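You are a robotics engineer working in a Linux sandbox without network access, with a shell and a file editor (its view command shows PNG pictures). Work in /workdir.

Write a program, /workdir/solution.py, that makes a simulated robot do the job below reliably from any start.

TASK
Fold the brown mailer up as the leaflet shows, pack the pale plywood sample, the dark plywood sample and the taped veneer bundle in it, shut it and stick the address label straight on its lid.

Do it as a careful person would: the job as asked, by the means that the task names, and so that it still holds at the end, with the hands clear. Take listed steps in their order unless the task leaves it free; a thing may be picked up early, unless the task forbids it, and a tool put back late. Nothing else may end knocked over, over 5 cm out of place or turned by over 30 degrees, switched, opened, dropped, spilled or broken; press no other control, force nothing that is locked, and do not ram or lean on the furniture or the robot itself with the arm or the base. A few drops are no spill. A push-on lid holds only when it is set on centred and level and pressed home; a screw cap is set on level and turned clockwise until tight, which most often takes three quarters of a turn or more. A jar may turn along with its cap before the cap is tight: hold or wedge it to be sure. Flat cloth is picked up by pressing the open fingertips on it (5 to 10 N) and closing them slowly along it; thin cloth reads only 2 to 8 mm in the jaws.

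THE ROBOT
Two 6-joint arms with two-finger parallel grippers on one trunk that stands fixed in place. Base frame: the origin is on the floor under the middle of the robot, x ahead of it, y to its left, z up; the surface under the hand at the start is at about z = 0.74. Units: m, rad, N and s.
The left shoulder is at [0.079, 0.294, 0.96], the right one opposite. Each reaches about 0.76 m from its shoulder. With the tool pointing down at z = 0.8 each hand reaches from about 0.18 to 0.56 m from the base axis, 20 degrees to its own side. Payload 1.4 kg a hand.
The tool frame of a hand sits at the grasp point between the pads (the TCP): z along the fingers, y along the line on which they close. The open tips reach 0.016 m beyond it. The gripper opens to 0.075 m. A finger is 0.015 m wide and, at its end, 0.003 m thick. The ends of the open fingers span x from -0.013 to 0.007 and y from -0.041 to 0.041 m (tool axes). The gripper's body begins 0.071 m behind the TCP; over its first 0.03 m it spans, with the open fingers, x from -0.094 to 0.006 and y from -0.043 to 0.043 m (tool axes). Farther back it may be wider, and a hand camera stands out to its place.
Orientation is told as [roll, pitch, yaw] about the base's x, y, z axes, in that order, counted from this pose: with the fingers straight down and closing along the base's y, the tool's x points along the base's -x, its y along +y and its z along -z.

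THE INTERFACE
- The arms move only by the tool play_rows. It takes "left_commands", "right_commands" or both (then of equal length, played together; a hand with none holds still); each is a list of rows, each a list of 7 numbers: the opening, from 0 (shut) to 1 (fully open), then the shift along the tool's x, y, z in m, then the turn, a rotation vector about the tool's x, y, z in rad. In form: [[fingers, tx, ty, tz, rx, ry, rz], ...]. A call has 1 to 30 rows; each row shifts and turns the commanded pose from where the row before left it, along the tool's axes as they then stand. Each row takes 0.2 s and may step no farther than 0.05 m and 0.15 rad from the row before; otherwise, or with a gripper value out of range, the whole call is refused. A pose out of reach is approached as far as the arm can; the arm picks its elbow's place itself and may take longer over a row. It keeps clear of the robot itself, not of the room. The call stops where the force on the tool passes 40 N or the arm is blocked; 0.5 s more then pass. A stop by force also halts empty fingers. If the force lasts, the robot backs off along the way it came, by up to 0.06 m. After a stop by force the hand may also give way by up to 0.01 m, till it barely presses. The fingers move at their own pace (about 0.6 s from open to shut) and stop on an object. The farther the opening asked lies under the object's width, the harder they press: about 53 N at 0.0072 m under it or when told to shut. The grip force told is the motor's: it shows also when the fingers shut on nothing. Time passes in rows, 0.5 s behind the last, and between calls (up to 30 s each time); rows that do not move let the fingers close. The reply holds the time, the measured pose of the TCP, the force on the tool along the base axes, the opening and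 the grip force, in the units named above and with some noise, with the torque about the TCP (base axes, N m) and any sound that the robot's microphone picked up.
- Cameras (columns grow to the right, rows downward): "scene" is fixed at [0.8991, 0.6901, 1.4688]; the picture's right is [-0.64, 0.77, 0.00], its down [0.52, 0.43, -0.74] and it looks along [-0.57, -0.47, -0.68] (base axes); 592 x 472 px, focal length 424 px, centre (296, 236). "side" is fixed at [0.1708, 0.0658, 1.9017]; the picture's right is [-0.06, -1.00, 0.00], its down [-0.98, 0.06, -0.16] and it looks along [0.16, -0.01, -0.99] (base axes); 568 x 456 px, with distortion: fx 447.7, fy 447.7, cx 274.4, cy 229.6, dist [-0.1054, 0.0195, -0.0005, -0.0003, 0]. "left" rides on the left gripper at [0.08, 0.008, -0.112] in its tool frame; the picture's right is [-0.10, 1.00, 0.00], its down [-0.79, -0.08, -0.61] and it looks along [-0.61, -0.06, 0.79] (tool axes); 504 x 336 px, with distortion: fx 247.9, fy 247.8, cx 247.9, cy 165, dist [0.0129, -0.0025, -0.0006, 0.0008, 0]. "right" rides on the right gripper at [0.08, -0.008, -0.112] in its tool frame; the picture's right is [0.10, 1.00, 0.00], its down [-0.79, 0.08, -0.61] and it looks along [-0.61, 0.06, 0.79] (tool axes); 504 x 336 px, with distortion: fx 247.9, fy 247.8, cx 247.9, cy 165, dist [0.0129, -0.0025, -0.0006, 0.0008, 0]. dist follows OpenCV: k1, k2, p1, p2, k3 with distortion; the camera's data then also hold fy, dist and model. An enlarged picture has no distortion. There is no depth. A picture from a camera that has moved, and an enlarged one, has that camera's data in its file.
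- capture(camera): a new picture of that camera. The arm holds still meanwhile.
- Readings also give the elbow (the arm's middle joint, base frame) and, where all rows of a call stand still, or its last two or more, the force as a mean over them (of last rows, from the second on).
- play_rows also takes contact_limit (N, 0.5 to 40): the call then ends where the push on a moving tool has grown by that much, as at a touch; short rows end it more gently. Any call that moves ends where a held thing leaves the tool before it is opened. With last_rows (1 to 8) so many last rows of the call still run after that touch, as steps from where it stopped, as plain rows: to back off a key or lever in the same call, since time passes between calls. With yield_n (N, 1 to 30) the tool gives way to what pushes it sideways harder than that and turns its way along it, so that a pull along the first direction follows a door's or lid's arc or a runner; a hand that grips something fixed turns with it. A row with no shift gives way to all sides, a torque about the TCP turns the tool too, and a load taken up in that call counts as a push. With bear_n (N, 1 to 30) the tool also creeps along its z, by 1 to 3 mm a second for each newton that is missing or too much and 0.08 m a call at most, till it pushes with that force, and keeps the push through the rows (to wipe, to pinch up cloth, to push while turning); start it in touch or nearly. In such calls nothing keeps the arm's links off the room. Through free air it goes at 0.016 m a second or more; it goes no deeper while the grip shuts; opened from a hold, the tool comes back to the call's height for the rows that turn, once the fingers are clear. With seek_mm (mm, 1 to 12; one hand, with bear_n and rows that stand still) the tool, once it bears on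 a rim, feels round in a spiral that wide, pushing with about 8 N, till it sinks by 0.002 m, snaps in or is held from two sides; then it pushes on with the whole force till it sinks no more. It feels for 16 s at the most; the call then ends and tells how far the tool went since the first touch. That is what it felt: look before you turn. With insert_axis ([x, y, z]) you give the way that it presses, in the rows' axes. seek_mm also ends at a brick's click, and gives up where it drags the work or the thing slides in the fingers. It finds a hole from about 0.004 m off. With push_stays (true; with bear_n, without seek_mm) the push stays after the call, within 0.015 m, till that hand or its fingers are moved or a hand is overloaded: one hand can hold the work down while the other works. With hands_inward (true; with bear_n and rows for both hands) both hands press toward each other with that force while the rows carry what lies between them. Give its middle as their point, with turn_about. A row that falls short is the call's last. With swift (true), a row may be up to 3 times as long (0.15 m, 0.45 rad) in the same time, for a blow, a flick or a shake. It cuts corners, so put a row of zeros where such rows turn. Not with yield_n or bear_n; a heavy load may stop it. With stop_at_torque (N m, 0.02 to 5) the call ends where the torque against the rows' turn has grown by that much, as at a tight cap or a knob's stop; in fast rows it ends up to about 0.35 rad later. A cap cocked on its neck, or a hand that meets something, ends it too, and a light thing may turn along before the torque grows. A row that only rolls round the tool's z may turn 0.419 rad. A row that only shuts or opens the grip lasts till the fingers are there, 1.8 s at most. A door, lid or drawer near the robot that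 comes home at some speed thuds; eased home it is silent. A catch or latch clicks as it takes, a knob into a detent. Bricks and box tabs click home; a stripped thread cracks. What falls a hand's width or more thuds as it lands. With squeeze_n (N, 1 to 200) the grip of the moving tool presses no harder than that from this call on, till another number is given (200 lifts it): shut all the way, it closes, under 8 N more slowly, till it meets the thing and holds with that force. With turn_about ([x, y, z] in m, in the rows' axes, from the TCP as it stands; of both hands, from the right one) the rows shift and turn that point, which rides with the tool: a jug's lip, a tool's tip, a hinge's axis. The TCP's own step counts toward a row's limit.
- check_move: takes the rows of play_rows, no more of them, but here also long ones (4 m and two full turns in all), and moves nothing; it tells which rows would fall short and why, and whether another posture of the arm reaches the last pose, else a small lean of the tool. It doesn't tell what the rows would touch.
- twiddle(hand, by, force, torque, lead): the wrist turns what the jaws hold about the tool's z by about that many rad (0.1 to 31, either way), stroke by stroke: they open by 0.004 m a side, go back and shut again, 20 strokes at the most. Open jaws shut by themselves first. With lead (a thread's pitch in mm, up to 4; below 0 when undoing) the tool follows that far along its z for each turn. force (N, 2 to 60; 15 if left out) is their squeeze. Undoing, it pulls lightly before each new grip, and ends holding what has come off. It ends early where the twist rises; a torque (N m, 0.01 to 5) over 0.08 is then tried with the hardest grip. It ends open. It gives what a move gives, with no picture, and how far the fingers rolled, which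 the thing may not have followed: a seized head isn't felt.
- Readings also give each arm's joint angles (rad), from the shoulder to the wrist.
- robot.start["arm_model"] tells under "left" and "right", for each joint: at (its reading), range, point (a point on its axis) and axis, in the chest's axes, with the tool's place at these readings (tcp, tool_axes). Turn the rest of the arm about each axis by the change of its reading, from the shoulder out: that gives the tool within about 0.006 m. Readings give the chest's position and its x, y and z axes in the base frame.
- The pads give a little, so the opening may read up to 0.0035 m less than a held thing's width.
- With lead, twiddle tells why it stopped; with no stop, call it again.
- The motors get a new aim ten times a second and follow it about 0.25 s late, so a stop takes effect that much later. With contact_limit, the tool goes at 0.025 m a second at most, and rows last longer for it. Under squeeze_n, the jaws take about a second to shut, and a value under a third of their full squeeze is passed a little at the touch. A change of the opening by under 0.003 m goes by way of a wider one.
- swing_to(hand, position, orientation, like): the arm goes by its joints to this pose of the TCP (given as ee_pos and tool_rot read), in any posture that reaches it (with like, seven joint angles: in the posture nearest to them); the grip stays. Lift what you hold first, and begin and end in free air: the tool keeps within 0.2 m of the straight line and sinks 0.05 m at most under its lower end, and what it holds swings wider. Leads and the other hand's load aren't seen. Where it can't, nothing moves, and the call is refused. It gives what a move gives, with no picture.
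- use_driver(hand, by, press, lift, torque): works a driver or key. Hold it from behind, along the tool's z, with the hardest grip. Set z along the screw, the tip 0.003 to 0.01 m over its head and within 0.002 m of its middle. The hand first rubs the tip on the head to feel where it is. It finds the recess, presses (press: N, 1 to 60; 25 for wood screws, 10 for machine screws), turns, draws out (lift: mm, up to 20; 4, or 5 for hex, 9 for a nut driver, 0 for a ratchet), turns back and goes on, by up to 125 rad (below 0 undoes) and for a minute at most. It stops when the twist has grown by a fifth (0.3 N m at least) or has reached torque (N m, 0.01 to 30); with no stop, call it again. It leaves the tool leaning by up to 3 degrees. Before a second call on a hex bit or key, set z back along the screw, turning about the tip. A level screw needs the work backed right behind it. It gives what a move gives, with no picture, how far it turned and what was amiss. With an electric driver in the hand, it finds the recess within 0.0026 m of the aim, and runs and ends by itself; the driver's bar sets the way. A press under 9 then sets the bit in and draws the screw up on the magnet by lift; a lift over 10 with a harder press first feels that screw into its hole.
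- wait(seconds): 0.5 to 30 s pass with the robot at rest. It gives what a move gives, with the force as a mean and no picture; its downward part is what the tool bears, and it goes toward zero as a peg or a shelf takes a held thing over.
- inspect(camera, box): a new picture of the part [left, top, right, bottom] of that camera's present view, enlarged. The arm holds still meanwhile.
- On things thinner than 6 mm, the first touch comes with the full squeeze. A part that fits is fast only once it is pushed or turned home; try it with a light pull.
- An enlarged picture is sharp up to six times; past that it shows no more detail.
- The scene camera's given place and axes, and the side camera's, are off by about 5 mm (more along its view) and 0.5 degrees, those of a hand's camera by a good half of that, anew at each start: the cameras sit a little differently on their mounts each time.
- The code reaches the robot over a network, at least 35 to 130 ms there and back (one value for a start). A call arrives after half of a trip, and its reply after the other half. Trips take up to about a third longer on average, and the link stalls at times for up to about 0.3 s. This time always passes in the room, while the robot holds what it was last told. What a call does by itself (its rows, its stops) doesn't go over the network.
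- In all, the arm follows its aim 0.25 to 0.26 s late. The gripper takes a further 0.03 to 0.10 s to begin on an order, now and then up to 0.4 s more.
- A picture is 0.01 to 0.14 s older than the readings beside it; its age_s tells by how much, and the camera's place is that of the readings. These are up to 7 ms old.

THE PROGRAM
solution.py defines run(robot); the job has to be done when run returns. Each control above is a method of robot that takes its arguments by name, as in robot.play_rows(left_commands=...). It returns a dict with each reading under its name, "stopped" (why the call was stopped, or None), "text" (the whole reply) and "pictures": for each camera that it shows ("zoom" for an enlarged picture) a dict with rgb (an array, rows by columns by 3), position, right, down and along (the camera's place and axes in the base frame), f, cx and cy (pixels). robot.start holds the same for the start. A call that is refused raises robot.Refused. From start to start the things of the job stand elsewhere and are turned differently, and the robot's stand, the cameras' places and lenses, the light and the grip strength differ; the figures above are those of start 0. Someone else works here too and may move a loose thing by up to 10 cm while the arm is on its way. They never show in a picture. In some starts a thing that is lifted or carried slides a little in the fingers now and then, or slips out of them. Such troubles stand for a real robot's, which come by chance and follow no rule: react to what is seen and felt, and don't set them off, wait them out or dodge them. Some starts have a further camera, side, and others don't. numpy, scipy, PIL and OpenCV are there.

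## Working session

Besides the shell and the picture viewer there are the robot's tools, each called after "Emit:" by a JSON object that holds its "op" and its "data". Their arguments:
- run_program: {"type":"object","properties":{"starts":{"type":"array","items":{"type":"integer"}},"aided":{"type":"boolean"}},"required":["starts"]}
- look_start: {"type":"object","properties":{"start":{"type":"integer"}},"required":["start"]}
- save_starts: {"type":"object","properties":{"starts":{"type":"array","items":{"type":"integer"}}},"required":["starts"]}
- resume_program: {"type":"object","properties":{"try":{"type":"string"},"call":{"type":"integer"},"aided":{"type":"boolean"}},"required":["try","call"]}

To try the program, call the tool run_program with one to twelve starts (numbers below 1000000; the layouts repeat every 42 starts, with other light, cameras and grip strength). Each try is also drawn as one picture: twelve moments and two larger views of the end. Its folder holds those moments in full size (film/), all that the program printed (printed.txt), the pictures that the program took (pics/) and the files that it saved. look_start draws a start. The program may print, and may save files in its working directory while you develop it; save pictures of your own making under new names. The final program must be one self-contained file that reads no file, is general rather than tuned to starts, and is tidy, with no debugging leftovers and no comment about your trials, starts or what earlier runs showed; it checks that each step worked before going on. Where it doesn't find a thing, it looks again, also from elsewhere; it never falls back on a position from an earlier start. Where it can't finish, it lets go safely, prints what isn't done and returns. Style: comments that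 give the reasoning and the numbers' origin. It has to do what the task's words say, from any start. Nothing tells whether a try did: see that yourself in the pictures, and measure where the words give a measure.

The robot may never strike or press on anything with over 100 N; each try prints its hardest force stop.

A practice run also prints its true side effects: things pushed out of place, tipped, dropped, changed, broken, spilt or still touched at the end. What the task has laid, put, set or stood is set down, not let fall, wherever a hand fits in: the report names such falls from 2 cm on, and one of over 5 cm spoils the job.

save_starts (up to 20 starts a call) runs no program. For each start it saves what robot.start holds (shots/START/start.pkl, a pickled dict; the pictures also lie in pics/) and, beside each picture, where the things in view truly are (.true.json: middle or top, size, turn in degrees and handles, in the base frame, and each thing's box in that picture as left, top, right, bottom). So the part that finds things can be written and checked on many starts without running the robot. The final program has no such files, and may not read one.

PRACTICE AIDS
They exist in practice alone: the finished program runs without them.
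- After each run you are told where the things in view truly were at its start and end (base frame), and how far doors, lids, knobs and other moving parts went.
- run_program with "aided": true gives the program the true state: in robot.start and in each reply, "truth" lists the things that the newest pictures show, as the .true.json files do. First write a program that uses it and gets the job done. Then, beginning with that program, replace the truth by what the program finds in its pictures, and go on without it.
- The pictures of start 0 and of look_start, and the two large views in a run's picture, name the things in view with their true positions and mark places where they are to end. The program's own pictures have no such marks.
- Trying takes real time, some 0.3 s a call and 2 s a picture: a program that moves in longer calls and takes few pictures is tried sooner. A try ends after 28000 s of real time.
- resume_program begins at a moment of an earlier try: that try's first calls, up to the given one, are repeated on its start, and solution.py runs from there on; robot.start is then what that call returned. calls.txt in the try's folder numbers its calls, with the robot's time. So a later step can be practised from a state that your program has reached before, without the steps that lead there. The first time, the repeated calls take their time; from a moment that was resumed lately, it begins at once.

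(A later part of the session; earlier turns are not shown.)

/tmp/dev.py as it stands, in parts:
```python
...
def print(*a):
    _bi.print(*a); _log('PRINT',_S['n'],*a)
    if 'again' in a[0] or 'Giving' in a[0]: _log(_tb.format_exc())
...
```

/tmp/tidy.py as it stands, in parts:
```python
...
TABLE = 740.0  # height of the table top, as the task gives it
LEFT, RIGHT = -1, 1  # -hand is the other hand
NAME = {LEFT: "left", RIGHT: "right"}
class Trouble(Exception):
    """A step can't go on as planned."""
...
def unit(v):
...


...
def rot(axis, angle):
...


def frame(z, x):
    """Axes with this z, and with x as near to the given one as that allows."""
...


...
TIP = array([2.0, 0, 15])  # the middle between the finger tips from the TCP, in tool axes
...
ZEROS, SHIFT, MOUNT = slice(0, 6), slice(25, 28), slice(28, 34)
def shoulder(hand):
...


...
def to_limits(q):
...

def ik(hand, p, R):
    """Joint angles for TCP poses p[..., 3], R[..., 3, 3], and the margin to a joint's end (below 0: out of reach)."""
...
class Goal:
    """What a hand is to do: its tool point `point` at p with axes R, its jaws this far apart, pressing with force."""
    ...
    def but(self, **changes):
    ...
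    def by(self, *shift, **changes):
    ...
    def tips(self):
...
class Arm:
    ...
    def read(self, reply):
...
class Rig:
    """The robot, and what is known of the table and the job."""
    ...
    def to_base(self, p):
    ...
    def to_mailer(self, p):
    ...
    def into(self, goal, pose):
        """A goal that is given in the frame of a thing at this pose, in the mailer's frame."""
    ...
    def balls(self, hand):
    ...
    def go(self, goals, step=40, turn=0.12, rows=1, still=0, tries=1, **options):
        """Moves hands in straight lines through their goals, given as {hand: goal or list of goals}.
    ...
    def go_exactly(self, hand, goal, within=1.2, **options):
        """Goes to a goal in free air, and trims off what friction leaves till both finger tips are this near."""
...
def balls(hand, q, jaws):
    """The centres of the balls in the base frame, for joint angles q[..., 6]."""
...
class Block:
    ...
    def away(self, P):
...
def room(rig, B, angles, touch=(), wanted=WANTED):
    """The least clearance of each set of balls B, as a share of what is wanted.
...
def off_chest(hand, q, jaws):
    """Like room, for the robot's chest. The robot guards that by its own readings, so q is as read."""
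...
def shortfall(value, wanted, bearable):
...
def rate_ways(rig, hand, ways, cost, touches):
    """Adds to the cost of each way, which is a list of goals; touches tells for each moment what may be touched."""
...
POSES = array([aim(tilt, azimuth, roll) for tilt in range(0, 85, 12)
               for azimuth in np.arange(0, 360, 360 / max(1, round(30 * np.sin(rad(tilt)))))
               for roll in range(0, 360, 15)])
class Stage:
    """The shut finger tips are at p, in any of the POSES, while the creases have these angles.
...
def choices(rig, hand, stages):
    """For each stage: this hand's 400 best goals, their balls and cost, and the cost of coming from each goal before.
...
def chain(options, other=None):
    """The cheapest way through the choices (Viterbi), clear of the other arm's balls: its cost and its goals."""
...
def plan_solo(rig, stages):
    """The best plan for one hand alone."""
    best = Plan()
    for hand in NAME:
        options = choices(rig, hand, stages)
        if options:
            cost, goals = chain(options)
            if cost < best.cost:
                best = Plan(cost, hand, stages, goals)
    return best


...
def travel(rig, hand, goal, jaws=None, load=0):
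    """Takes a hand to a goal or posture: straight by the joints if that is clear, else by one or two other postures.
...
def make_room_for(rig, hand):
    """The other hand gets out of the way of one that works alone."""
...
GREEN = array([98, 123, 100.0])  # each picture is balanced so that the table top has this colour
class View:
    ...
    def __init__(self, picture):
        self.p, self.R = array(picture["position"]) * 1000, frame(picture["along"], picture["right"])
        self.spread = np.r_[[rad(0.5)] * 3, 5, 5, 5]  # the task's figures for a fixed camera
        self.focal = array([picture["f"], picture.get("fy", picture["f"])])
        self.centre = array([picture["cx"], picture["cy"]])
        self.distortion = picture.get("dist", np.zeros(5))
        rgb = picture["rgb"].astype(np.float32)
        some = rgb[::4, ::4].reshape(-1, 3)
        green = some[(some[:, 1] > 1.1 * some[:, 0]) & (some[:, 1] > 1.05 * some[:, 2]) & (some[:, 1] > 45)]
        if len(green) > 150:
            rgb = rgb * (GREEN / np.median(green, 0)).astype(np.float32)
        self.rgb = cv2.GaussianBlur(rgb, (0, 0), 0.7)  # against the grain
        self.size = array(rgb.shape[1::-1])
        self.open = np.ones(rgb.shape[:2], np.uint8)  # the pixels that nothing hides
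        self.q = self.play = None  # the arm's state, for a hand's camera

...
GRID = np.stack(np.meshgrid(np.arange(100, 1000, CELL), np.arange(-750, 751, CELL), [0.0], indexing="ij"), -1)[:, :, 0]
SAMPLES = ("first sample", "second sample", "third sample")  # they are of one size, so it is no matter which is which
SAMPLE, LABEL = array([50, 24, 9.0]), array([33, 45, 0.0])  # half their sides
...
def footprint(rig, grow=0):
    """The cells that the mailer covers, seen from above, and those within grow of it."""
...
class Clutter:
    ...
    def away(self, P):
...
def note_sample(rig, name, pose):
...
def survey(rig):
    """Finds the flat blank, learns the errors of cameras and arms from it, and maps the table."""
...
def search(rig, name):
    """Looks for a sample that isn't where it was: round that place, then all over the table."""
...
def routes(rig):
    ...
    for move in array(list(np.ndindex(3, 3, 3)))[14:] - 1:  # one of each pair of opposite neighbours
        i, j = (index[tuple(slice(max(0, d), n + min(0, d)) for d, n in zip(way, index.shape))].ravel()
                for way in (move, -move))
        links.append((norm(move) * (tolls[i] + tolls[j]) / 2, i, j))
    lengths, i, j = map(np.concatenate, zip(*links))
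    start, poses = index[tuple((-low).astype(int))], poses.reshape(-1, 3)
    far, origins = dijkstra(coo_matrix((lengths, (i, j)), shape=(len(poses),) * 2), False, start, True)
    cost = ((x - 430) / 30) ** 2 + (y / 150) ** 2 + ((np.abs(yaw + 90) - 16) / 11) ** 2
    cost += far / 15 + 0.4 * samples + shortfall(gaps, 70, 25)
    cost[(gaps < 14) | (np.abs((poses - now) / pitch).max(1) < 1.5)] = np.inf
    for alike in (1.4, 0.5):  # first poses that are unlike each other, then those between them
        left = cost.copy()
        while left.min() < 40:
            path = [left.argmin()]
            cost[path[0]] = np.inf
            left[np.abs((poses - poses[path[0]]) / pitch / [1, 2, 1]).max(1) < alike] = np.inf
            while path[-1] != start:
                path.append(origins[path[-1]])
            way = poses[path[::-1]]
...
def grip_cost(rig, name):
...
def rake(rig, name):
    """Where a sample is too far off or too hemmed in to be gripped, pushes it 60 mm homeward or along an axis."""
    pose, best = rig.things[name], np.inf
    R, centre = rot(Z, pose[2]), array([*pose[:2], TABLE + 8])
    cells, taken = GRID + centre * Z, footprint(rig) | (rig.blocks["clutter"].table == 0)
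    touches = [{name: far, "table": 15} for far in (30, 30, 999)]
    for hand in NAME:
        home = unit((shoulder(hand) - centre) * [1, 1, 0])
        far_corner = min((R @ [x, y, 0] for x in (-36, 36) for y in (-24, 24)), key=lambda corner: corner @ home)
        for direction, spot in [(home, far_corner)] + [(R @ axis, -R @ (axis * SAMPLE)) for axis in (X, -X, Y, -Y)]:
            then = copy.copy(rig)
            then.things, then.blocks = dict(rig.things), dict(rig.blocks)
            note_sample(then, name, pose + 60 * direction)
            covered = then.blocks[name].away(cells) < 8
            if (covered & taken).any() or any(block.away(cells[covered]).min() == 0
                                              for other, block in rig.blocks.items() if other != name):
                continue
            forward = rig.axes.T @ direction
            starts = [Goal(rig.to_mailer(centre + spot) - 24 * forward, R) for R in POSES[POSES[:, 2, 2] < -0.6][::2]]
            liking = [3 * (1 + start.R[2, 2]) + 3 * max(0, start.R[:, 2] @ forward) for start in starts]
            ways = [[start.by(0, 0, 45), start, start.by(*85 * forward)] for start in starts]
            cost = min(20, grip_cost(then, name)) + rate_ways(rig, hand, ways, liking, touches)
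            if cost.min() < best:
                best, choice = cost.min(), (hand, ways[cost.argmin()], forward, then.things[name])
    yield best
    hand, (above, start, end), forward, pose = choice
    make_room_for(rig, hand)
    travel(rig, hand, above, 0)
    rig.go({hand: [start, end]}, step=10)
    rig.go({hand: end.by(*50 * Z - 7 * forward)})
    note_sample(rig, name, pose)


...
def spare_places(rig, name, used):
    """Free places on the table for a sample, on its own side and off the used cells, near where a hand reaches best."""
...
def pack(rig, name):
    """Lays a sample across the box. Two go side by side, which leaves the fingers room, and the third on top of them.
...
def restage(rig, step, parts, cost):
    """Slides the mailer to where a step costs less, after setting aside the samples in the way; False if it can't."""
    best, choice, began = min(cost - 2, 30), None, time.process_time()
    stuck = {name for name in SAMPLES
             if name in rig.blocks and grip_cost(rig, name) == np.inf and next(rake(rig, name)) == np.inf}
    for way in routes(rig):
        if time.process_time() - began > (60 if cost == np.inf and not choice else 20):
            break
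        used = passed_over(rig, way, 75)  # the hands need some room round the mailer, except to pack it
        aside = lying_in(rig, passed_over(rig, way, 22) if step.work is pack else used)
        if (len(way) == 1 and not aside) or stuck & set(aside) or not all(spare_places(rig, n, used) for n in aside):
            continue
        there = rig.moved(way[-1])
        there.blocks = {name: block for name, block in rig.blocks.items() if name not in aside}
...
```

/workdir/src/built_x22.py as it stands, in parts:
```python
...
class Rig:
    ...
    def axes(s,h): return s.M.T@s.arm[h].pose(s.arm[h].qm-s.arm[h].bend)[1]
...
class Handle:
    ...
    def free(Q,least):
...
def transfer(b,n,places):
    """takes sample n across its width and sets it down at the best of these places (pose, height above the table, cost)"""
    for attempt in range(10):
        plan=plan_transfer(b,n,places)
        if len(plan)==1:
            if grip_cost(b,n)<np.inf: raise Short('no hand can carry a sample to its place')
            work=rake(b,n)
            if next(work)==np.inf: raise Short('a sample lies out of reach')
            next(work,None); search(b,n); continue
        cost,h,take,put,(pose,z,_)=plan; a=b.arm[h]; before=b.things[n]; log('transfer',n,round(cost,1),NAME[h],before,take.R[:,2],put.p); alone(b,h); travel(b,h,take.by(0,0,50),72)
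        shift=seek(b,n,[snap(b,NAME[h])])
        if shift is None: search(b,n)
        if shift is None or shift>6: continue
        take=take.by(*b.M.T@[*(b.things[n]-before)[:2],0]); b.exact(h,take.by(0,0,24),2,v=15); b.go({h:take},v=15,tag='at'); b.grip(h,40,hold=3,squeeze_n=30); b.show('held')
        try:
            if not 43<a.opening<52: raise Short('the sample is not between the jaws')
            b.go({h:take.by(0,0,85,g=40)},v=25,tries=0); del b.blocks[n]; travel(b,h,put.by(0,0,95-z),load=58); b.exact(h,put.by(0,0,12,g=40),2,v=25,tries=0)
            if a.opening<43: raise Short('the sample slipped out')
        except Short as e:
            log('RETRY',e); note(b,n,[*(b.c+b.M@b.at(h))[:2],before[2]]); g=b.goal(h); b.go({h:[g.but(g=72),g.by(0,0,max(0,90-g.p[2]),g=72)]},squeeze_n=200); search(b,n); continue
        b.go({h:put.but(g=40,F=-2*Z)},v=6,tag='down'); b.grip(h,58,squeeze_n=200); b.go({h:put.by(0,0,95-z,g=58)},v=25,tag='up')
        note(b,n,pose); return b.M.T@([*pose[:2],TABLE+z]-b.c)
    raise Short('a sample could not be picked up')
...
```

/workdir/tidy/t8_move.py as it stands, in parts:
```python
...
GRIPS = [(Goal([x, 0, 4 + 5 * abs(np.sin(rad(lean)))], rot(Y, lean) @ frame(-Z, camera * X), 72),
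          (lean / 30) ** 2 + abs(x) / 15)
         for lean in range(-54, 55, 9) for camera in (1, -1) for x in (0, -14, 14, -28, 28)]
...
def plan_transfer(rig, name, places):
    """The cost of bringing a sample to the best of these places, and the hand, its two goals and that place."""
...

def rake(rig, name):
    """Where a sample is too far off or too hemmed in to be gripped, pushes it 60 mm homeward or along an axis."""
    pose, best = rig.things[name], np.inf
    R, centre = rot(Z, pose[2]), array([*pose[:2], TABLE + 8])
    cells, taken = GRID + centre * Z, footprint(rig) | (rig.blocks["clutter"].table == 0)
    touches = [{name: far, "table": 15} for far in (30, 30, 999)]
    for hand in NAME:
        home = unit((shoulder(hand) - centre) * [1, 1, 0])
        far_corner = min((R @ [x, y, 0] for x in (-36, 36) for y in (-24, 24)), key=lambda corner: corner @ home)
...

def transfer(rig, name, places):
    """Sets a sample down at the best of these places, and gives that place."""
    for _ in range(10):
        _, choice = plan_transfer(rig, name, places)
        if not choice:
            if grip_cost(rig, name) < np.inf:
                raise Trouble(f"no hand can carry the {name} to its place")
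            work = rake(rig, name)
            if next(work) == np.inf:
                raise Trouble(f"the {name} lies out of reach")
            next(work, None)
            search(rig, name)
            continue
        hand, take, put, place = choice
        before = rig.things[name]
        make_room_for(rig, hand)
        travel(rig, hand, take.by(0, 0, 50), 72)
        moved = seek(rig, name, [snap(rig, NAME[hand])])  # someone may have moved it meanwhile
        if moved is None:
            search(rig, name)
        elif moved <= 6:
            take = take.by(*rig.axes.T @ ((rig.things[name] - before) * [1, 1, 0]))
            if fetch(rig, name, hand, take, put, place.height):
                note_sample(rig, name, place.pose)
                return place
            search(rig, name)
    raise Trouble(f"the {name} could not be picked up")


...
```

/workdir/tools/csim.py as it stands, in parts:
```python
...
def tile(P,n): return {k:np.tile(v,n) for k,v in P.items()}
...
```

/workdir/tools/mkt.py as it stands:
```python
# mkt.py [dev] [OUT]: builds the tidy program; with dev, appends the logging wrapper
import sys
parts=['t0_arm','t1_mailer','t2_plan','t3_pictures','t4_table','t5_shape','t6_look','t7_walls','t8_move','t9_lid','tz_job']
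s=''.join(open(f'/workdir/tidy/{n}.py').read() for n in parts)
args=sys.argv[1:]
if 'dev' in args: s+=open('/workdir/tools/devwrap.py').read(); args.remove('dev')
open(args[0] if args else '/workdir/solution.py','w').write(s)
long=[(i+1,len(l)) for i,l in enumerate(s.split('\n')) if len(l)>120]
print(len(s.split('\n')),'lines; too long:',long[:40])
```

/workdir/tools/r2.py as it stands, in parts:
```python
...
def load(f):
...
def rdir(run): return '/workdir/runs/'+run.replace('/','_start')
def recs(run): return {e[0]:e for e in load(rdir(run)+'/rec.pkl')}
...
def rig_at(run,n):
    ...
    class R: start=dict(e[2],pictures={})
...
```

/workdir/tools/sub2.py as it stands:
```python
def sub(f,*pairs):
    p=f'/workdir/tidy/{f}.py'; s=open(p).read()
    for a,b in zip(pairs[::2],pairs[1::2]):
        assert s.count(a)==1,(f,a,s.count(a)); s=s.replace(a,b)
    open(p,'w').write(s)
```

```bash
cd /workdir; export OMP_NUM_THREADS=1; cp -r tidy src/tidy_074; cat > /tmp/e.py <<'E'
exec(open('/workdir/tools/sub2.py').read())
sub('t3_pictures','''            rgb = rgb * (GREEN / np.median(green, 0)).astype(np.float32)
''','''            clipped = (rgb[..., 0] > 250) & (rgb[..., 2] < 248)
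            rgb = rgb * (GREEN / np.median(green, 0)).astype(np.float32)
            # Overexposed card gets its red back, which is 1.45 times its blue; white paper has a blue above 160.
            np.maximum(rgb[..., 0], 1.45 * rgb[..., 2], out=rgb[..., 0], where=clipped & (rgb[..., 2] < 160))
''')
sub('t8_move','''    cost += far / 15 + 0.4 * samples + shortfall(gaps, 70, 25)
    cost[(gaps < 14) | (np.abs((poses - now) / pitch).max(1) < 1.5)] = np.inf
''','''    cost += far / 15 + 0.4 * samples + shortfall(gaps, 70, 25) + shortfall(gaps, 16, 3)
    cost += 10 * (np.abs((poses - now) / pitch).max(1) < 1.5)  # a single step seldom changes enough
    cost[(gaps < 7) | (far == 0)] = np.inf
''','''    pose, best = rig.things[name], np.inf
    R, centre''','''    def steep_and_trailing(Rs):
        return np.where(Rs[:, 2, 2] < -0.6, 1 + Rs[:, 2, 2] + np.maximum(0, Rs[:, :, 2] @ forward), np.inf)

    pose, best = rig.things[name], np.inf
    R, centre''','''    touches = [{name: far, "table": 15} for far in (30, 30, 999)]
    for hand in NAME:
        home''','''    for hand in NAME:
        home''','''            starts = [Goal(rig.to_mailer(centre + spot) - 24 * forward, R) for R in POSES[POSES[:, 2, 2] < -0.6][::2]]
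            liking = [3 * (1 + start.R[2, 2]) + 3 * max(0, start.R[:, 2] @ forward) for start in starts]
            ways = [[start.by(0, 0, 45), start, start.by(*85 * forward)] for start in starts]
            cost = min(20, grip_cost(then, name)) + rate_ways(rig, hand, ways, liking, touches)
            if cost.min() < best:
                best, choice = cost.min(), (hand, ways[cost.argmin()], forward, then.things[name])
    yield best
    hand, (above, start, end), forward, pose = choice
    make_room_for(rig, hand)
    travel(rig, hand, above, 0)
    rig.go({hand: [start, end]}, step=10)
    rig.go({hand: end.by(*50 * Z - 7 * forward)})
''','''            options = choices(rig, hand, [
                Stage(rig.to_mailer(centre + spot) + ahead * forward + up * Z, rig.angles, {name: touching, "table": 15},
                      steep_and_trailing)
                for ahead, up, touching in ((-24, 45, 30), (-24, 0, 30), (18, 0, 999), (61, 0, 999), (54, 50, 999))])
            if options:
                cost, goals = chain(options)
                cost += min(20, grip_cost(then, name))
                if cost < best:
                    best, choice = cost, (hand, goals, then.things[name])
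    yield best
    hand, (above, *stroke, clear), pose = choice
    make_room_for(rig, hand)
    travel(rig, hand, above, 0)
    rig.go({hand: stroke}, step=10)
    rig.go({hand: clear})
''')
E
python3 /tmp/e.py; python3 tools/mkt.py /tmp/tidy.py
cat > /tmp/d6.py <<'E'
exec(open('/workdir/tools/r2.py').read())
run_='074/364'; R=recs(run_); D=rdir(run_)+'/pics/'
def pic(f):
    d=json.load(open(f[:-4]+'.json')); d['rgb']=cv2.imread(f)[...,::-1].copy(); return d
P={c:sorted(glob.glob(D+f'*_{c}.png')) for c in ('scene','side','left','right')}
class F:
    class Refused(Exception): pass
    start=dict(pickle.load(open('/workdir/shots/28/start.pkl','rb')),pictures={c:pic(P[c].pop(0)) for c in P}); n=0
    def nxt(s,**k): s.n+=1; return dict(R[s.n][2],text='',stopped=None)
    play_rows=wait=swing_to=nxt
    def capture(s,camera): return dict(s.nxt(),pictures={camera:pic(P[camera].pop(0))})
_l=learn; _ce=camera_error
def camera_error(*a):
    r=_ce(*a); print('  count',r[2],end=''); return r
def learn(arm,*a):
    r=_l(arm,*a); print(' ',arm.hand,r,deg(arm.cal[:6]),arm.cal[SHIFT],deg(arm.cal[MOUNT][:3])); return r
try: survey(Rig(F()))
except Exception as e: print(repr(e))
E
python3 /tmp/d6.py &
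cat > /tmp/d7.py <<'E'
exec(open('/workdir/tools/r2.py').read())
rig=rig_at('074/365',741); name='third sample'
for dx in (0,-4,4):
    note_sample(rig,name,array([230.+dx,-250,90])); t=time.time(); w=rake(rig,name); print(dx,next(w),time.time()-t)
    c=w.gi_frame.f_locals.get('choice')
    if c: print(c[0],[(rig.to_base(g.p),rig.axes@g.R[:,2],rig.axes@g.R[:,0]) for g in c[1]],c[2])
E
python3 /tmp/d7.py; wait
```

```text
3514 lines; too long: [(2897, 121)]
0 inf 0.2205502986907959
-4 28.56551075081691 0.44562697410583496
1 [(array([ 226., -176.,  793.]), array([-0.4, -0.4, -0.8]), array([ 0.3, -0.9,  0.3])), (array([ 226., -176.,  748.]), array([-0.4, -0.4, -0.8]), array([ 0.3, -0.9,  0.3])), (array([ 226., -218.,  748.]), array([-0.4, -0.4, -0.8]), array([ 0.3, -0.9,  0.3])), (array([ 226., -261.,  748.]), array([-0.4, -0.6, -0.7]), array([ 0.5, -0.8,  0.4])), (array([ 226., -254.,  798.]), array([-0.4, -0.4, -0.8]), array([ 0.3, -0.9,  0.3]))] [ 226. -310.   90.]
4 inf 0.2124323844909668
  count 431  count 301  count 294  -1 True [ 0.1 -0.6 -0.5 -1.5 -0.   0.8] [ 0.2 -5.8  0. ] [-0. -0. -0.]
  count 217  -1 True [-0.3 -0.9 -0.1 -1.3  0.1  0.3] [ 2.7 -8.  -0.5] [-0. -0.  0.]
  count 180  -1 True [-0.3 -0.6  0.  -1.5 -0.   0.1] [ 1.8 -8.2  0.8] [-0.1 -0.2 -0. ]
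  count 78  -1 True [-0.4 -0.3 -0.1 -1.6 -0.1 -0. ] [ 1.6 -9.8  1.2] [-0.2 -0.2 -0. ]
  count 134  -1 True [-0.5 -0.2 -0.1 -1.5 -0.1 -0.1] [ 1.3 -9.9  1.5] [-0.2 -0.2 -0.1]
  count 10  -1 False [-0.5 -0.2 -0.1 -1.5 -0.1 -0.1] [ 1.3 -9.9  1.5] [-0.2 -0.2 -0.1]
  count 223  -1 True [-0.2 -0.2 -0.1 -1.5  0.   0.1] [ 1.5 -9.2  1.2] [-0.1 -0.3 -0.1]
  count 254  -1 True [-0.3 -0.1 -0.4 -1.2 -0.  -0. ] [ 1.6 -9.3  0.8] [-0.2 -0.3 -0.1]
  count 164  -1 True [-0.3 -0.1 -0.5 -1.1  0.  -0. ] [ 1.8 -9.3  0.4] [-0.2 -0.3 -0.1]
  count 234  -1 True [-0.4 -0.  -0.5 -1.1  0.1 -0.1] [ 1.7 -9.4  0.1] [-0.2 -0.4 -0.1]
  count 331  1 True [ 0.2  0.6 -0.5  2.7 -1.4 -2.6] [ 19.8 -11.8   1.6] [-0.  0. -0.]
  count 274  1 True [-0.8  0.3  0.2  3.4 -1.3 -3.6] [24.2 -7.   0.3] [-0.1  0.  -0. ]
  count 391  1 True [-0.7 -0.1  0.   3.9 -1.3 -3.5] [25.9 -7.8 -1.1] [-0.  0. -0.]
  count 262  1 True [-0.4  0.6 -0.2  3.9 -1.3 -3.3] [ 25.4 -10.4  -1.3] [ 0.1  0.  -0. ]
  count 201  1 True [-0.4  0.6 -0.   3.8 -1.2 -3.3] [ 25.5 -10.6  -1.3] [ 0.  0. -0.]
  count 225  1 True [-0.1  0.5 -0.2  3.9 -1.2 -2.9] [ 26.1 -11.7  -1.6] [-0.1  0.  -0.1]
  count 99  1 True [ 0.   0.5 -0.1  3.9 -1.1 -2.8] [ 26.6 -11.9  -1.5] [-0.1  0.  -0.1]
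  count 235  1 True [ 0.1  0.4  0.1  3.7 -1.  -2.6] [ 26.9 -11.6  -1.2] [-0.2 -0.1 -0.2]
  count 110  1 True [ 0.1  0.5  0.1  3.8 -1.  -2.6] [ 27.  -11.6  -1.7] [-0.3 -0.1 -0.2]
  count 378  1 True [ 0.1  0.5 -0.   3.9 -1.  -2.6] [ 26.8 -11.5  -2.5] [-0.3 -0.1 -0.2]
```

```bash
cd /workdir; export OMP_NUM_THREADS=1; cat > /tmp/d7.py <<'E'
exec(open('/workdir/tools/r2.py').read())
rig=rig_at('074/365',741); name='third sample'
print({h:(deg(rig.arm[h].cal[:6]),rig.arm[h].cal[SHIFT]) for h in NAME})
def parts(hand,P,Rs,jaws,touch):
    cal=rig.arm[hand].cal; Rb=rig.axes@Rs
    Q,m=ik(hand,rig.origin+P@rig.axes.T-Rb@TIP-cal[SHIFT],Rb); rd=Q-cal[ZEROS]; m=deg(np.minimum(to_limits(rd),m+.05))
    B=balls(hand,Q,jaws)+cal[SHIFT].astype(np.float32)
    return m,room(rig,B,rig.angles,touch),off_chest(hand,rd,jaws)
for hand in NAME:
    print('hand',hand)
    rows=[]
    for side in (0,10,20,30):
     for lean in range(-63,64,9):
      for cam in (1,-1):
        for x in (0,14,28,36):
          for sk in (0,-14,14):
            g=rig.into(Goal([x,0,4+5*abs(np.sin(rad(lean)))],rot(Z,sk)@rot(X,side)@rot(Y,lean)@frame(-Z,cam*X),72),rig.things[name])
            rows.append((side,lean,cam,x,sk,g))
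    P=array([r[-1].tips() for r in rows]); Rs=array([r[-1].R for r in rows])
    m,ro,ch=parts(hand,P,Rs,72,{name:40,'table':15})
    sc=np.where(m>4,np.minimum(ro,ch),-9)
    for side in (0,10,20,30):
      for i in [i for i in np.argsort(-sc) if rows[i][0]==side][:4]: print('  ',rows[i][:5],'margin %.0f room %.2f chest %.2f'%(m[i],ro[i],ch[i]))
    for y,z in ((-324,8),(-310,8),(-280,8),(-240,8),(-215,20),(-190,20),(-150,20)):
        P=np.tile(rig.to_mailer([230,y,TABLE+z]),(len(POSES),1)); m,ro,ch=parts(hand,P,POSES,0,{name:999,'table':15}); sc=np.where(m>4,np.minimum(ro,ch),-9)
        print(y,z,[( (rig.axes@POSES[i][:,2]).round(1).tolist(),(rig.axes@POSES[i][:,0]).round(1).tolist(),round(m[i]),round(float(ro[i]),1),round(float(ch[i]),1)) for i in np.argsort(-sc)[:2]],(sc>.3).sum())
E
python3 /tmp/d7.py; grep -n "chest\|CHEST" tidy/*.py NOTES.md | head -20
```

```text
{-1: (array([-0.3,  0.6, -0.8,  2.4, -1.1, -3.4]), array([ 0.3,  3.5, -4.3])), 1: (array([ 1. ,  0.2, -0.4,  2.9,  3.2,  5.7]), array([ 5.3,  0.4, -2.1]))}
hand -1
   (0, 54, 1, 36, -14) margin 57 room -0.54 chest -0.56
   (0, 45, 1, 36, 0) margin 70 room -0.39 chest -1.26
   (0, 54, 1, 36, 0) margin 59 room -0.20 chest -1.29
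   (0, 54, 1, 28, 0) margin 60 room -0.20 chest -1.29
   (10, 45, 1, 36, 0) margin 65 room -0.14 chest 0.17
   (10, 54, 1, 36, 0) margin 62 room -0.21 chest 0.32
   (10, 54, 1, 28, 0) margin 63 room -0.21 chest 0.31
   (10, 54, 1, 36, -14) margin 50 room -0.48 chest 1.64
   (20, 54, 1, 36, 14) margin 55 room -0.25 chest -0.22
   (20, 54, 1, 28, 14) margin 57 room -0.30 chest -0.23
   (20, 54, 1, 14, 14) margin 59 room -0.36 chest -0.24
   (20, 45, 1, 36, 14) margin 67 room -0.37 chest 0.23
   (30, 36, 1, 36, 14) margin 56 room -1.49 chest 1.51
   (30, 36, 1, 28, 14) margin 56 room -1.49 chest 1.51
   (30, 27, 1, 36, 14) margin 39 room -1.49 chest 2.06
   (30, 36, 1, 0, 14) margin 47 room -1.54 chest 1.50
-324 8 [([0.2, -0.7, -0.7], [-0.4, 0.6, -0.7], 39, -1.0, -0.7), ([0.2, -0.8, -0.5], [-0.4, 0.4, -0.8], 55, -1.2, -1.0)] 0
-310 8 [([0.2, -0.6, -0.8], [-0.5, 0.7, -0.6], 11, -0.8, -0.8), ([0.2, -0.7, -0.7], [-0.4, 0.6, -0.7], 50, -0.8, -0.7)] 0
-280 8 [([-0.0, -0.7, -0.7], [0.0, 0.7, -0.7], 60, -0.3, 0.3), ([-0.3, -0.9, -0.3], [0.9, -0.3, -0.2], 28, -0.4, -0.5)] 0
-240 8 [([-0.0, -0.7, -0.7], [-0.3, 0.6, -0.7], 66, 0.6, 0.7), ([-0.0, -0.7, -0.7], [0.0, 0.7, -0.7], 67, 0.8, 0.3)] 3
-215 20 [([-0.2, -0.7, -0.7], [-0.1, 0.7, -0.7], 58, 1.8, 2.4), ([-0.6, -0.7, -0.5], [0.8, -0.4, -0.4], 6, 1.4, 1.3)] 23
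-190 20 [([-0.2, -0.5, -0.8], [0.1, 0.8, -0.6], 62, 2.5, 2.2), ([-0.2, -0.7, -0.7], [-0.3, 0.7, -0.6], 57, 2.3, 2.1)] 44
-150 20 [([-0.4, -0.4, -0.8], [0.1, 0.9, -0.5], 50, 3.0, 3.6), ([-0.4, -0.6, -0.7], [-0.3, 0.8, -0.5], 46, 3.0, 3.5)] 76
hand 1
   (0, 27, -1, 36, -14) margin 49 room 1.08 chest 1.71
   (0, 36, -1, 14, 0) margin 47 room 0.81 chest 0.83
   (0, 36, -1, 28, -14) margin 41 room 0.81 chest 2.23
   (0, 36, -1, 36, -14) margin 40 room 0.81 chest 2.23
   (10, 27, -1, 28, 0) margin 47 room 1.45 chest 1.20
   (10, 27, -1, 36, 0) margin 46 room 1.70 chest 1.19
   (10, 18, -1, 36, 0) margin 44 room 1.26 chest 0.95
   (10, 18, -1, 28, 0) margin 43 room 0.84 chest 0.96
   (20, 18, -1, 36, 0) margin 44 room 0.21 chest 1.95
   (20, 18, -1, 14, 14) margin 44 room 0.65 chest 0.21
   (20, 18, -1, 28, 14) margin 47 room 0.65 chest 0.20
   (20, 18, -1, 36, 14) margin 46 room 0.65 chest 0.19
   (30, 0, -1, 36, 14) margin 38 room -0.76 chest 1.64
   (30, 0, -1, 28, 14) margin 37 room -0.96 chest 1.64
   (30, -9, -1, 36, 14) margin 33 room -1.42 chest 2.76
   (30, 36, 1, 36, 14) margin 9 room -1.49 chest 1.37
-324 8 [([-0.3, 0.5, -0.8], [0.2, 0.9, 0.4], 43, 2.1, 3.0), ([-0.3, 0.5, -0.8], [0.5, 0.8, 0.3], 43, 2.0, 1.5)] 32
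-310 8 [([-0.2, 0.6, -0.8], [0.3, 0.8, 0.5], 40, 1.3, 1.4), ([-0.3, 0.5, -0.8], [0.5, 0.8, 0.3], 43, 1.2, 1.2)] 19
-280 8 [([-0.2, 0.7, -0.7], [0.7, 0.6, 0.4], 36, 0.4, 0.6), ([-0.2, -0.7, -0.7], [0.7, -0.6, 0.4], 33, 0.4, 0.7)] 2
-240 8 [([-0.2, -0.5, -0.8], [0.2, -0.8, 0.5], 41, 1.2, 2.4), ([-0.2, -0.5, -0.8], [0.4, -0.8, 0.4], 42, 1.8, 1.0)] 11
-215 20 [([-0.2, -0.5, -0.8], [0.2, -0.8, 0.5], 36, 2.1, 1.8), ([-0.1, -0.4, -0.9], [-0.2, -0.9, 0.4], 47, 2.0, 1.7)] 41
-190 20 [([-0.3, -0.3, -0.9], [0.1, -1.0, 0.3], 42, 2.9, 2.4), ([-0.3, -0.3, -0.9], [-0.2, -0.9, 0.4], 41, 2.4, 3.5)] 59
-150 20 [([-0.2, 0.1, -1.0], [-0.2, -1.0, -0.0], 45, 3.2, 2.9), ([-0.4, -0.1, -0.9], [0.0, -1.0, 0.1], 40, 2.8, 3.8)] 85
tidy/t2_plan.py:58:CHEST = Block([0, 0, 885], 0, [180, 420, 60])  # the plate that the arms stand on
tidy/t2_plan.py:85:def off_chest(hand, q, jaws):
tidy/t2_plan.py:86:    """Like room, for the robot's chest. The robot guards that by its own readings, so q is as read."""
tidy/t2_plan.py:87:    return ((CHEST.away(balls(hand, q, jaws)) - RADIUS) / WANTED)[..., BEHIND < 200].min(-1)
tidy/t2_plan.py:127:    near_chest = (cost < np.inf) & (B[:, BEHIND < 200, 0].min(-1, initial=999) < 250)
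tidy/t2_plan.py:128:    if near_chest.any():
tidy/t2_plan.py:129:        cost[near_chest] += cramp(off_chest(hand, readings[near_chest], jaws))
tidy/t2_plan.py:437:                                   off_chest(hand, Q, widest), (apart(B, other, BEHIND > 15) - 10) / 45])
tidy/t8_move.py:29:    if rig.angles["fw"] > 55:  # the hand that holds the front wall has to stay 60 mm off the robot's chest
```

```bash
cd /workdir; export OMP_NUM_THREADS=1; grep -n "def go(" -A48 tidy/t0_arm.py; grep -n "def go_exactly" -A40 tidy/t0_arm.py;  grep -n "def into" -A8 tidy/t0_arm.py; grep -n "^class Goal" -A26 tidy/t0_arm.py
```

```text
364:    def go(self, goals, step=40, turn=0.12, rows=1, still=0, tries=1, **options):
365-        """Moves hands in straight lines through their goals, given as {hand: goal or list of goals}.
366-
367-        A row covers at most step mm, turn rad and 5 N. Each leg has at least `rows` rows, and `still` rows at rest come
368-        last. A move that the robot stops is taken up again `tries` times. The options go to play_rows.
369-        """
370-        goals = {hand: way if isinstance(way, list) else [way] for hand, way in goals.items()}
371-        states = {hand: [self.arm[hand].state()] for hand in goals}
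372-        for i in range(max(map(len, goals.values()))):
373-            legs = {hand: Leg(self, hand, states[hand][-1], way[min(i, len(way) - 1)]) for hand, way in goals.items()}
374-            count = max(rows, *(leg.rows(step, turn) for leg in legs.values()))
375-            for hand, leg in legs.items():
376-                for j in range(1, count + 1):
377-                    states[hand].append(leg.state(j / count, states[hand][-1]))
378-        pressing = {hand: self.goal(hand, arm.point) for hand, arm in self.arm.items()
379-                    if hand not in goals and arm.force.any()}
380-        try:
381-            self.play({hand: way[1:] + way[-1:] * still for hand, way in states.items()}, **options)
382-        except Stopped as stop:
383-            # Card that folds away between the jaws is also told as leaving them; that uses a quarter of a try.
384-            if tries > 0 and isinstance(stop, Slipped):
385-                tries += 0.75
386-            if tries < 1:
387-                raise
388-            if pressing:  # a stop takes the force off both hands
389-                self.go(pressing, tries=0.9)
390-            for hand, way in goals.items():
391-                goals[hand] = way[int(np.argmin([norm(goal.p - self.at(hand, goal.point)) for goal in way])):]
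392-            self.go(goals, step=step * 0.7, turn=turn, still=still, tries=tries - 1, **options)
393-
394-    def go_exactly(self, hand, goal, within=1.2, **options):
395-        """Goes to a goal in free air, and trims off what friction leaves till both finger tips are this near."""
396-        self.go({hand: goal}, **options)
397-        arm = self.arm[hand]
398-        for _ in range(4):
399-            tips = (TIP + Y * arm.jaws / 2, TIP - Y * arm.jaws / 2)
400-            if max(norm(self.at(hand, tip) - self.goal(hand, tip).p) for tip in tips) < within:
401-                break
402-            lag = np.clip(arm.q - arm.measured, -0.02, 0.02)
403-            self.play({hand: [dict(arm.state(), trim=arm.trim + lag, command=arm.command + lag)]})
404-
405-    def grip(self, hand, jaws, still=1, **options):
406-        self.go({hand: self.goal(hand, self.arm[hand].point).but(jaws=jaws)}, still=still, **options)
407-
408-    def go_by_joints(self, postures, jaws=None):
409-        """Moves hands through postures, given as {hand: q or list of q}, at 0.1 rad a row."""
410-        states = {}
411-        for hand, way in postures.items():
412-            arm = self.arm[hand]
394:    def go_exactly(self, hand, goal, within=1.2, **options):
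395-        """Goes to a goal in free air, and trims off what friction leaves till both finger tips are this near."""
396-        self.go({hand: goal}, **options)
397-        arm = self.arm[hand]
398-        for _ in range(4):
399-            tips = (TIP + Y * arm.jaws / 2, TIP - Y * arm.jaws / 2)
400-            if max(norm(self.at(hand, tip) - self.goal(hand, tip).p) for tip in tips) < within:
401-                break
402-            lag = np.clip(arm.q - arm.measured, -0.02, 0.02)
403-            self.play({hand: [dict(arm.state(), trim=arm.trim + lag, command=arm.command + lag)]})
404-
405-    def grip(self, hand, jaws, still=1, **options):
406-        self.go({hand: self.goal(hand, self.arm[hand].point).but(jaws=jaws)}, still=still, **options)
407-
408-    def go_by_joints(self, postures, jaws=None):
409-        """Moves hands through postures, given as {hand: q or list of q}, at 0.1 rad a row."""
410-        states = {}
411-        for hand, way in postures.items():
412-            arm = self.arm[hand]
413-            before, play = arm.q, arm.play
414-            free = dict(force=np.zeros(3), bend=np.zeros(6), trim=np.zeros(6), point=TIP,
415-                        jaws=arm.jaws if jaws is None else jaws)
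416-            for end in np.atleast_2d(way):
417-                play = np.clip(play + 2 * (end - before), -FRICTION, FRICTION)
418-                for q in np.linspace(before, end, int(np.ceil(np.abs(end - before).max() / 0.1)) + 1)[1:]:
419-                    states.setdefault(hand, []).append(dict(free, q=q, command=q + play, play=play))
420-                before = end
421-        if states:
422-            count = max(map(len, states.values()))
423-            self.play({hand: way + way[-1:] * (count - len(way)) for hand, way in states.items()})
424-
425-    def wait(self, seconds):
426-        self.hear(self.robot.wait(seconds=seconds))
427-
428-    def hear(self, reply):
429-        self.last = {**self.last, **reply}
430-        self.clicks += "click" in reply.get("text", "")
431-        for arm in self.arm.values():
432-            arm.read(self.last)
433-
434-    def anchor(self, hand):
324:    def into(self, goal, pose):
325-        """A goal that is given in the frame of a thing at this pose, in the mailer's frame."""
326-        turn = self.axes.T @ rot(Z, pose[2])
327-        return goal.but(p=self.to_mailer([*pose[:2], TABLE]) + turn @ goal.p, R=turn @ goal.R, force=turn @ goal.force)
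328-
329-    # ---- where the hands are ----
330-
331-    def at(self, hand, point=TIP):
332-        arm = self.arm[hand]
205:class Goal:
206-    """What a hand is to do: its tool point `point` at p with axes R, its jaws this far apart, pressing with force."""
207-
208-    handle = None  # the Handle that this goal grips, if any
209-
210-    def __init__(self, p, R, jaws=0, force=(0, 0, 0), point=TIP):
211-        self.p, self.R, self.jaws = array(p, float), R, jaws
212-        self.force, self.point = array(force, float), array(point, float)
213-
214-    def but(self, **changes):
215-        return Goal(**dict(dict(p=self.p, R=self.R, jaws=self.jaws, force=self.force, point=self.point), **changes))
216-
217-    def by(self, *shift, **changes):
218-        return self.but(p=self.p + array(shift), **changes)
219-
220-    def tips(self):
221-        return self.p + self.R @ (TIP - self.point)
222-
223-
224-class Arm:
225-    """One arm: its readings, its learnt errors and what it was last told.
226-
227-    q is the posture that is wanted, and command is q with the offsets for friction (play), force and trim. bend is
228-    what the force bends the links by. An arm is astray when its commanded pose isn't known.
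229-    """
230-
231-    def __init__(self, hand, reply):
```

```bash
cd /workdir; export OMP_NUM_THREADS=1; python3 - <<'E'
import re
new=open('tidy/t8_move.py').read(); old=open('src/tidy_074/t8_move.py').read()
a,b=new.index('def rake('),new.index('def transfer(')
body='''def shifted(rig, name, direction):
    """A copy of the rig with a sample 60 mm on in this direction, or None if that place isn't free."""
    then, cells = copy.copy(rig), GRID + (TABLE + 8) * Z
    then.things, then.blocks = dict(rig.things), dict(rig.blocks)
    note_sample(then, name, rig.things[name] + 60 * direction)
    covered, taken = then.blocks[name].away(cells) < 8, footprint(rig) | (rig.blocks["clutter"].table == 0)
    blocked = any(block.away(cells[covered]).min() == 0 for other, block in rig.blocks.items() if other != name)
    return None if blocked or (covered & taken).any() else then


def rake(rig, name):
    """Where a sample is too far off or too hemmed in to be taken, pushes it homeward or along an axis."""
    pose, best = rig.things[name], np.inf
    R, centre = rot(Z, pose[2]), array([*pose[:2], TABLE + 8])
    touches = [{name: far, "table": 15} for far in (30, 30, 999)]
    for hand in NAME:
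        home = unit((shoulder(hand) - centre) * [1, 1, 0])
        far_corner = min((R @ [x, y, 0] for x in (-36, 36) for y in (-24, 24)), key=lambda corner: corner @ home)
        for direction, spot in [(home, far_corner)] + [(R @ axis, -R @ (axis * SAMPLE)) for axis in (X, -X, Y, -Y)]:
            then, forward = shifted(rig, name, direction), rig.axes.T @ direction
            if not then:
                continue
            starts = [Goal(rig.to_mailer(centre + spot) - 24 * forward, R) for R in POSES[POSES[:, 2, 2] < -0.6][::2]]
            liking = [3 * (1 + start.R[2, 2]) + 3 * max(0, start.R[:, 2] @ forward) for start in starts]
            ways = [[start.by(0, 0, 45), start, start.by(*85 * forward)] for start in starts]
            cost = min(20, grip_cost(then, name)) + rate_ways(rig, hand, ways, liking, touches)
            if cost.min() < best:
                best, choice = cost.min(), (hand, ways[cost.argmin()], forward, then.things[name])
    yield best
    hand, (above, start, end), forward, pose = choice
    make_room_for(rig, hand)
    travel(rig, hand, above, 0)
    rig.go({hand: [start, end]}, step=10)
    rig.go({hand: end.by(*50 * Z - 7 * forward)})
    note_sample(rig, name, pose)


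def draw_out(rig, name):
    """Where a sample lies in a narrow lane, the jaws come along the lane, take its end and draw it out."""
    pose, best = rig.things[name], np.inf
    for end in (1, -1):
        direction = end * rot(Z, pose[2]) @ X
        then, forward = shifted(rig, name, direction), rig.axes.T @ direction
        if not then:
            continue
        # A hand that leans across the lane has one tip lower than the other, so it stays that much higher.
        grips, liking = zip(*[(rig.into(grip.by(0, 0, 0.65 * abs(across), R=rot(X, across) @ grip.R), pose),
                               cost + abs(across) / 10)
                              for grip, cost in GRIPS if end * grip.p[0] > 20 for across in (0, -5, 5, -10, 10)])
        ways = [[grip.by(*60 * forward + 50 * Z), grip.by(*60 * forward), grip] for grip in grips]
        for hand in NAME:
            cost = min(20, grip_cost(then, name)) + rate_ways(rig, hand, ways, liking, [{name: 40, "table": 15}] * 3)
            if cost.min() < best:
                best, choice = cost.min(), (hand, ways[cost.argmin()], then.things[name])
    yield best
    hand, (above, beside, grip), pose = choice
    make_room_for(rig, hand)
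    travel(rig, hand, above, 72)
    rig.go_exactly(hand, beside, 2, step=15)
    rig.go({hand: grip}, step=8)
    rig.grip(hand, 40, still=3, squeeze_n=15)
    rig.go({hand: beside.but(jaws=40)}, step=8, tries=0)
    rig.grip(hand, 72, squeeze_n=200)
    rig.go({hand: above})
    note_sample(rig, name, pose)


def dislodge(rig, name):
    """The work that shifts a sample which can't be taken from above, ready to be resumed; None if there is none."""
    return next((work for work in (rake(rig, name), draw_out(rig, name)) if next(work) < np.inf), None)


'''
open('tidy/t8_move.py','w').write(new[:a]+body+new[b:])
exec(open('/workdir/tools/sub2.py').read())
sub('t8_move','''    for _ in range(10):
        _, choice = plan_transfer(rig, name, places)
''','''    for attempt in range(10):
        _, choice = plan_transfer(rig, name, places)
''','''            work = rake(rig, name)
            if next(work) == np.inf:
                raise Trouble(f"the {name} lies out of reach")
            next(work, None)
            search(rig, name)
''','''            if attempt:  # a close look comes first
                work = dislodge(rig, name)
                if not work:
                    raise Trouble(f"the {name} lies out of reach")
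                next(work, None)
            search(rig, name)
''')
sub('tz_job','''    stuck = {name for name in SAMPLES
             if name in rig.blocks and grip_cost(rig, name) == np.inf and next(rake(rig, name)) == np.inf}
''','''    stuck = {name for name in rig.blocks.keys() & SAMPLES if grip_cost(rig, name) == np.inf and not dislodge(rig, name)}
''')
E
python3 tools/mkt.py /tmp/tidy.py; cat > /tmp/d7.py <<'E'
exec(open('/workdir/tools/r2.py').read())
rig=rig_at('074/365',741); name='third sample'
for dx in (0,-4,4,7):
    note_sample(rig,name,array([230.+dx,-250,90])); t=time.time(); w=draw_out(rig,name); print(dx,next(w),time.time()-t)
    c=w.gi_frame.f_locals.get('choice')
    if c: print(c[0],[(rig.to_base(g.p),rig.axes@g.R[:,2],rig.axes@g.R[:,0]) for g in c[1]],c[2])
E
python3 /tmp/d7.py
```

```text
3548 lines; too long: []
0 inf 0.17144346237182617
-4 inf 0.30605506896972656
4 inf 0.1557915210723877
7 inf 0.1549825668334961
```

```bash
cd /workdir; export OMP_NUM_THREADS=1; cat > /tmp/d7.py <<'E'
exec(open('/workdir/tools/r2.py').read())
rig=rig_at('074/365',741); name='third sample'
def parts(hand,P,Rs,jaws,touch):
    cal=rig.arm[hand].cal; Rb=rig.axes@Rs
    Q,m=ik(hand,rig.origin+P@rig.axes.T-Rb@TIP-cal[SHIFT],Rb); rd=Q-cal[ZEROS]; m=deg(np.minimum(to_limits(rd),m+.05))
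    B=balls(hand,Q,jaws)+cal[SHIFT].astype(np.float32)
    return m,room(rig,B,rig.angles,touch),off_chest(hand,rd,jaws)
fw=rig.axes.T@Y
for side,lean,sk in ((0,36,0),(5,27,0),(10,27,0),(10,36,0),(0,36,-14),(0,27,-14),(5,36,-7)):
    g=rig.into(Goal([28,0,4+5*abs(np.sin(rad(lean)))+.65*side],rot(Z,sk)@rot(X,side)@rot(Y,lean)@frame(-Z,-X),72),rig.things[name])
    W=[g,g.by(*30*fw),g.by(*60*fw),g.by(*60*fw+25*Z),g.by(*60*fw+50*Z),g.by(*25*Z),g.by(*50*Z),g.by(*-50*g.R[:,2])]
    m,ro,ch=parts(RIGHT,array([w.p for w in W]),array([w.R for w in W]),72,{name:40,'table':15})
    print(side,lean,sk,rig.axes@g.R[:,2],'\n  ',m,ro,ch)
print(shifted(rig,name,Y*1.0))
E
python3 /tmp/d7.py
```

```text
0 36 0 [-0.  -0.6 -0.8] 
   [46.8 41.7 36.6 32.6 28.4 42.1 37.1 34.7] [0.8 0.8 0.8 2.7 2.7 1.4 1.2 3.6] [ 0.8  0.8  0.9 -1.1 -1.5 -1.  -1.5 -1.5]
5 27 0 [-0.1 -0.5 -0.9] 
   [45.9 46.2 41.9 37.4 32.6 45.1 39.6 38.1] [1.6 2.7 2.6 2.8 3.9 0.  0.1 4.4] [ 0.7  0.7  0.7 -0.8 -1.5 -0.8 -1.5 -1. ]
10 27 0 [-0.2 -0.5 -0.9] 
   [46.2 42.2 38.1 33.7 29.1 41.1 35.7 34.1] [ 1.5  2.5  2.3  2.9  4.   0.  -0.4  3.5] [ 0.6  0.6  0.6 -0.6 -1.  -0.6 -1.   0. ]
10 36 0 [-0.1 -0.6 -0.8] 
   [39.8 35.1 30.3 26.5 22.4 35.3 30.6 28.1] [0.6 0.6 0.6 1.9 2.3 1.2 0.2 2.9] [ 1.   1.   1.  -0.4 -1.4 -0.4 -1.3 -0. ]
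0 36 -14 [-0.1 -0.6 -0.8] 
   [41.3 36.6 31.8 28.1 24.  36.9 32.3 29.7] [ 0.8  0.8  0.8  1.5  2.3 -1.2 -0.7  2.4] [2.2 2.2 2.3 0.4 0.4 0.4 0.3 1.3]
0 27 -14 [-0.1 -0.4 -0.9] 
   [48.3 45.7 41.4 37.1 32.4 44.7 39.3 37.7] [ 0.3  2.5  2.2  2.9  4.  -1.4 -0.8  1.5] [1.7 1.7 1.7 0.2 0.2 0.1 0.1 0.9]
5 36 -7 [-0.1 -0.6 -0.8] 
   [40.8 36.1 31.3 27.5 23.4 36.3 31.6 29.1] [ 0.7  0.7  0.7  1.7  2.4 -0.  -0.4  2.7] [1.7 1.7 1.7 0.2 0.1 0.1 0.  1. ]
<__main__.Rig object at 0x7fe985a79810>
```

```bash
cd /workdir; export OMP_NUM_THREADS=1; cat > /tmp/e.py <<'E'
exec(open('/workdir/tools/sub2.py').read())
sub('t8_move','''        ways = [[grip.by(*60 * forward + 50 * Z), grip.by(*60 * forward), grip] for grip in grips]
''','''        descent = 45 * Z + rig.axes.T @ (28 * X)  # it slants, since the robot's chest overhangs such a lane
        ways = [[grip.by(*60 * forward + descent), grip.by(*60 * forward), grip] for grip in grips]
''')
E
python3 /tmp/e.py; python3 tools/mkt.py /tmp/tidy.py; cat > /tmp/d7.py <<'E'
exec(open('/workdir/tools/r2.py').read())
rig=rig_at('074/365',741); name='third sample'
for dx in (0,-4,4,7):
    note_sample(rig,name,array([230.+dx,-250,90])); t=time.time(); w=draw_out(rig,name); print(dx,next(w),time.time()-t)
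    c=w.gi_frame.f_locals.get('choice')
    if c: print(c[0],[(rig.to_base(g.p),rig.axes@g.R[:,2],rig.axes@g.R[:,0]) for g in c[1]],c[2])
    note_sample(rig,name,array([230.+dx,-190,90])); w=pack(rig,name); print(' pack',next(w),grip_cost(rig,name))
    cost,ch=plan_transfer(rig,name,spare_places(rig,name,footprint(rig,90))); print(cost,ch and (ch[0],rig.to_base(ch[1].p),rig.axes@ch[1].R[:,2],ch[3]))
E
python3 /tmp/d7.py
```

```text
3549 lines; too long: []
0 13.422194227377574 0.14082813262939453
1 [(array([ 258. , -162. ,  794.5]), array([-0.1, -0.5, -0.9]), array([ 0. , -0.9,  0.5])), (array([ 230. , -162. ,  749.5]), array([-0.1, -0.5, -0.9]), array([ 0. , -0.9,  0.5])), (array([ 230. , -222. ,  749.5]), array([-0.1, -0.5, -0.9]), array([ 0. , -0.9,  0.5]))] [ 230. -190.   90.]
 pack 11 7.386826927661897
7.4228010115900895 (1, array([ 230. , -190. ,  745.5]), array([-0.1, -0.3, -1. ]), Place(pose=(np.float64(380.0), np.float64(-470.0), 60), height=0, cost=np.float64(0.03597408392819248)))
-4 16.103552964131037 0.2689957618713379
1 [(array([ 254. , -162. ,  794.5]), array([-0.1, -0.5, -0.9]), array([ 0. , -0.9,  0.5])), (array([ 226. , -162. ,  749.5]), array([-0.1, -0.5, -0.9]), array([ 0. , -0.9,  0.5])), (array([ 226. , -222. ,  749.5]), array([-0.1, -0.5, -0.9]), array([ 0. , -0.9,  0.5]))] [ 226. -190.   90.]
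 pack 11 7.9114689600467685
7.947443043974961 (1, array([ 226. , -190. ,  746.3]), array([-0.2, -0.4, -0.9]), Place(pose=(np.float64(380.0), np.float64(-470.0), 60), height=0, cost=np.float64(0.03597408392819248)))
4 8.043645956913629 0.14339303970336914
1 [(array([ 262. , -162. ,  791.3]), array([-0. , -0.5, -0.9]), array([-0. , -0.9,  0.5])), (array([ 234. , -162. ,  746.3]), array([-0. , -0.5, -0.9]), array([-0. , -0.9,  0.5])), (array([ 234. , -222. ,  746.3]), array([-0. , -0.5, -0.9]), array([-0. , -0.9,  0.5]))] [ 234. -190.   90.]
 pack 11 4.352422494888305
4.388396578816498 (1, array([ 234. , -190. ,  746.3]), array([-0.1, -0.4, -0.9]), Place(pose=(np.float64(380.0), np.float64(-470.0), 60), height=0, cost=np.float64(0.03597408392819248)))
7 5.691178700315455 0.14198708534240723
1 [(array([ 265. , -162. ,  791.3]), array([-0. , -0.5, -0.9]), array([-0. , -0.9,  0.5])), (array([ 237. , -162. ,  746.3]), array([-0. , -0.5, -0.9]), array([-0. , -0.9,  0.5])), (array([ 237. , -222. ,  746.3]), array([-0. , -0.5, -0.9]), array([-0. , -0.9,  0.5]))] [ 237. -190.   90.]
 pack 11 2.9844134342670436
3.020387518195236 (1, array([ 237. , -190. ,  746.3]), array([-0.1, -0.4, -0.9]), Place(pose=(np.float64(380.0), np.float64(-470.0), 60), height=0, cost=np.float64(0.03597408392819248)))
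```

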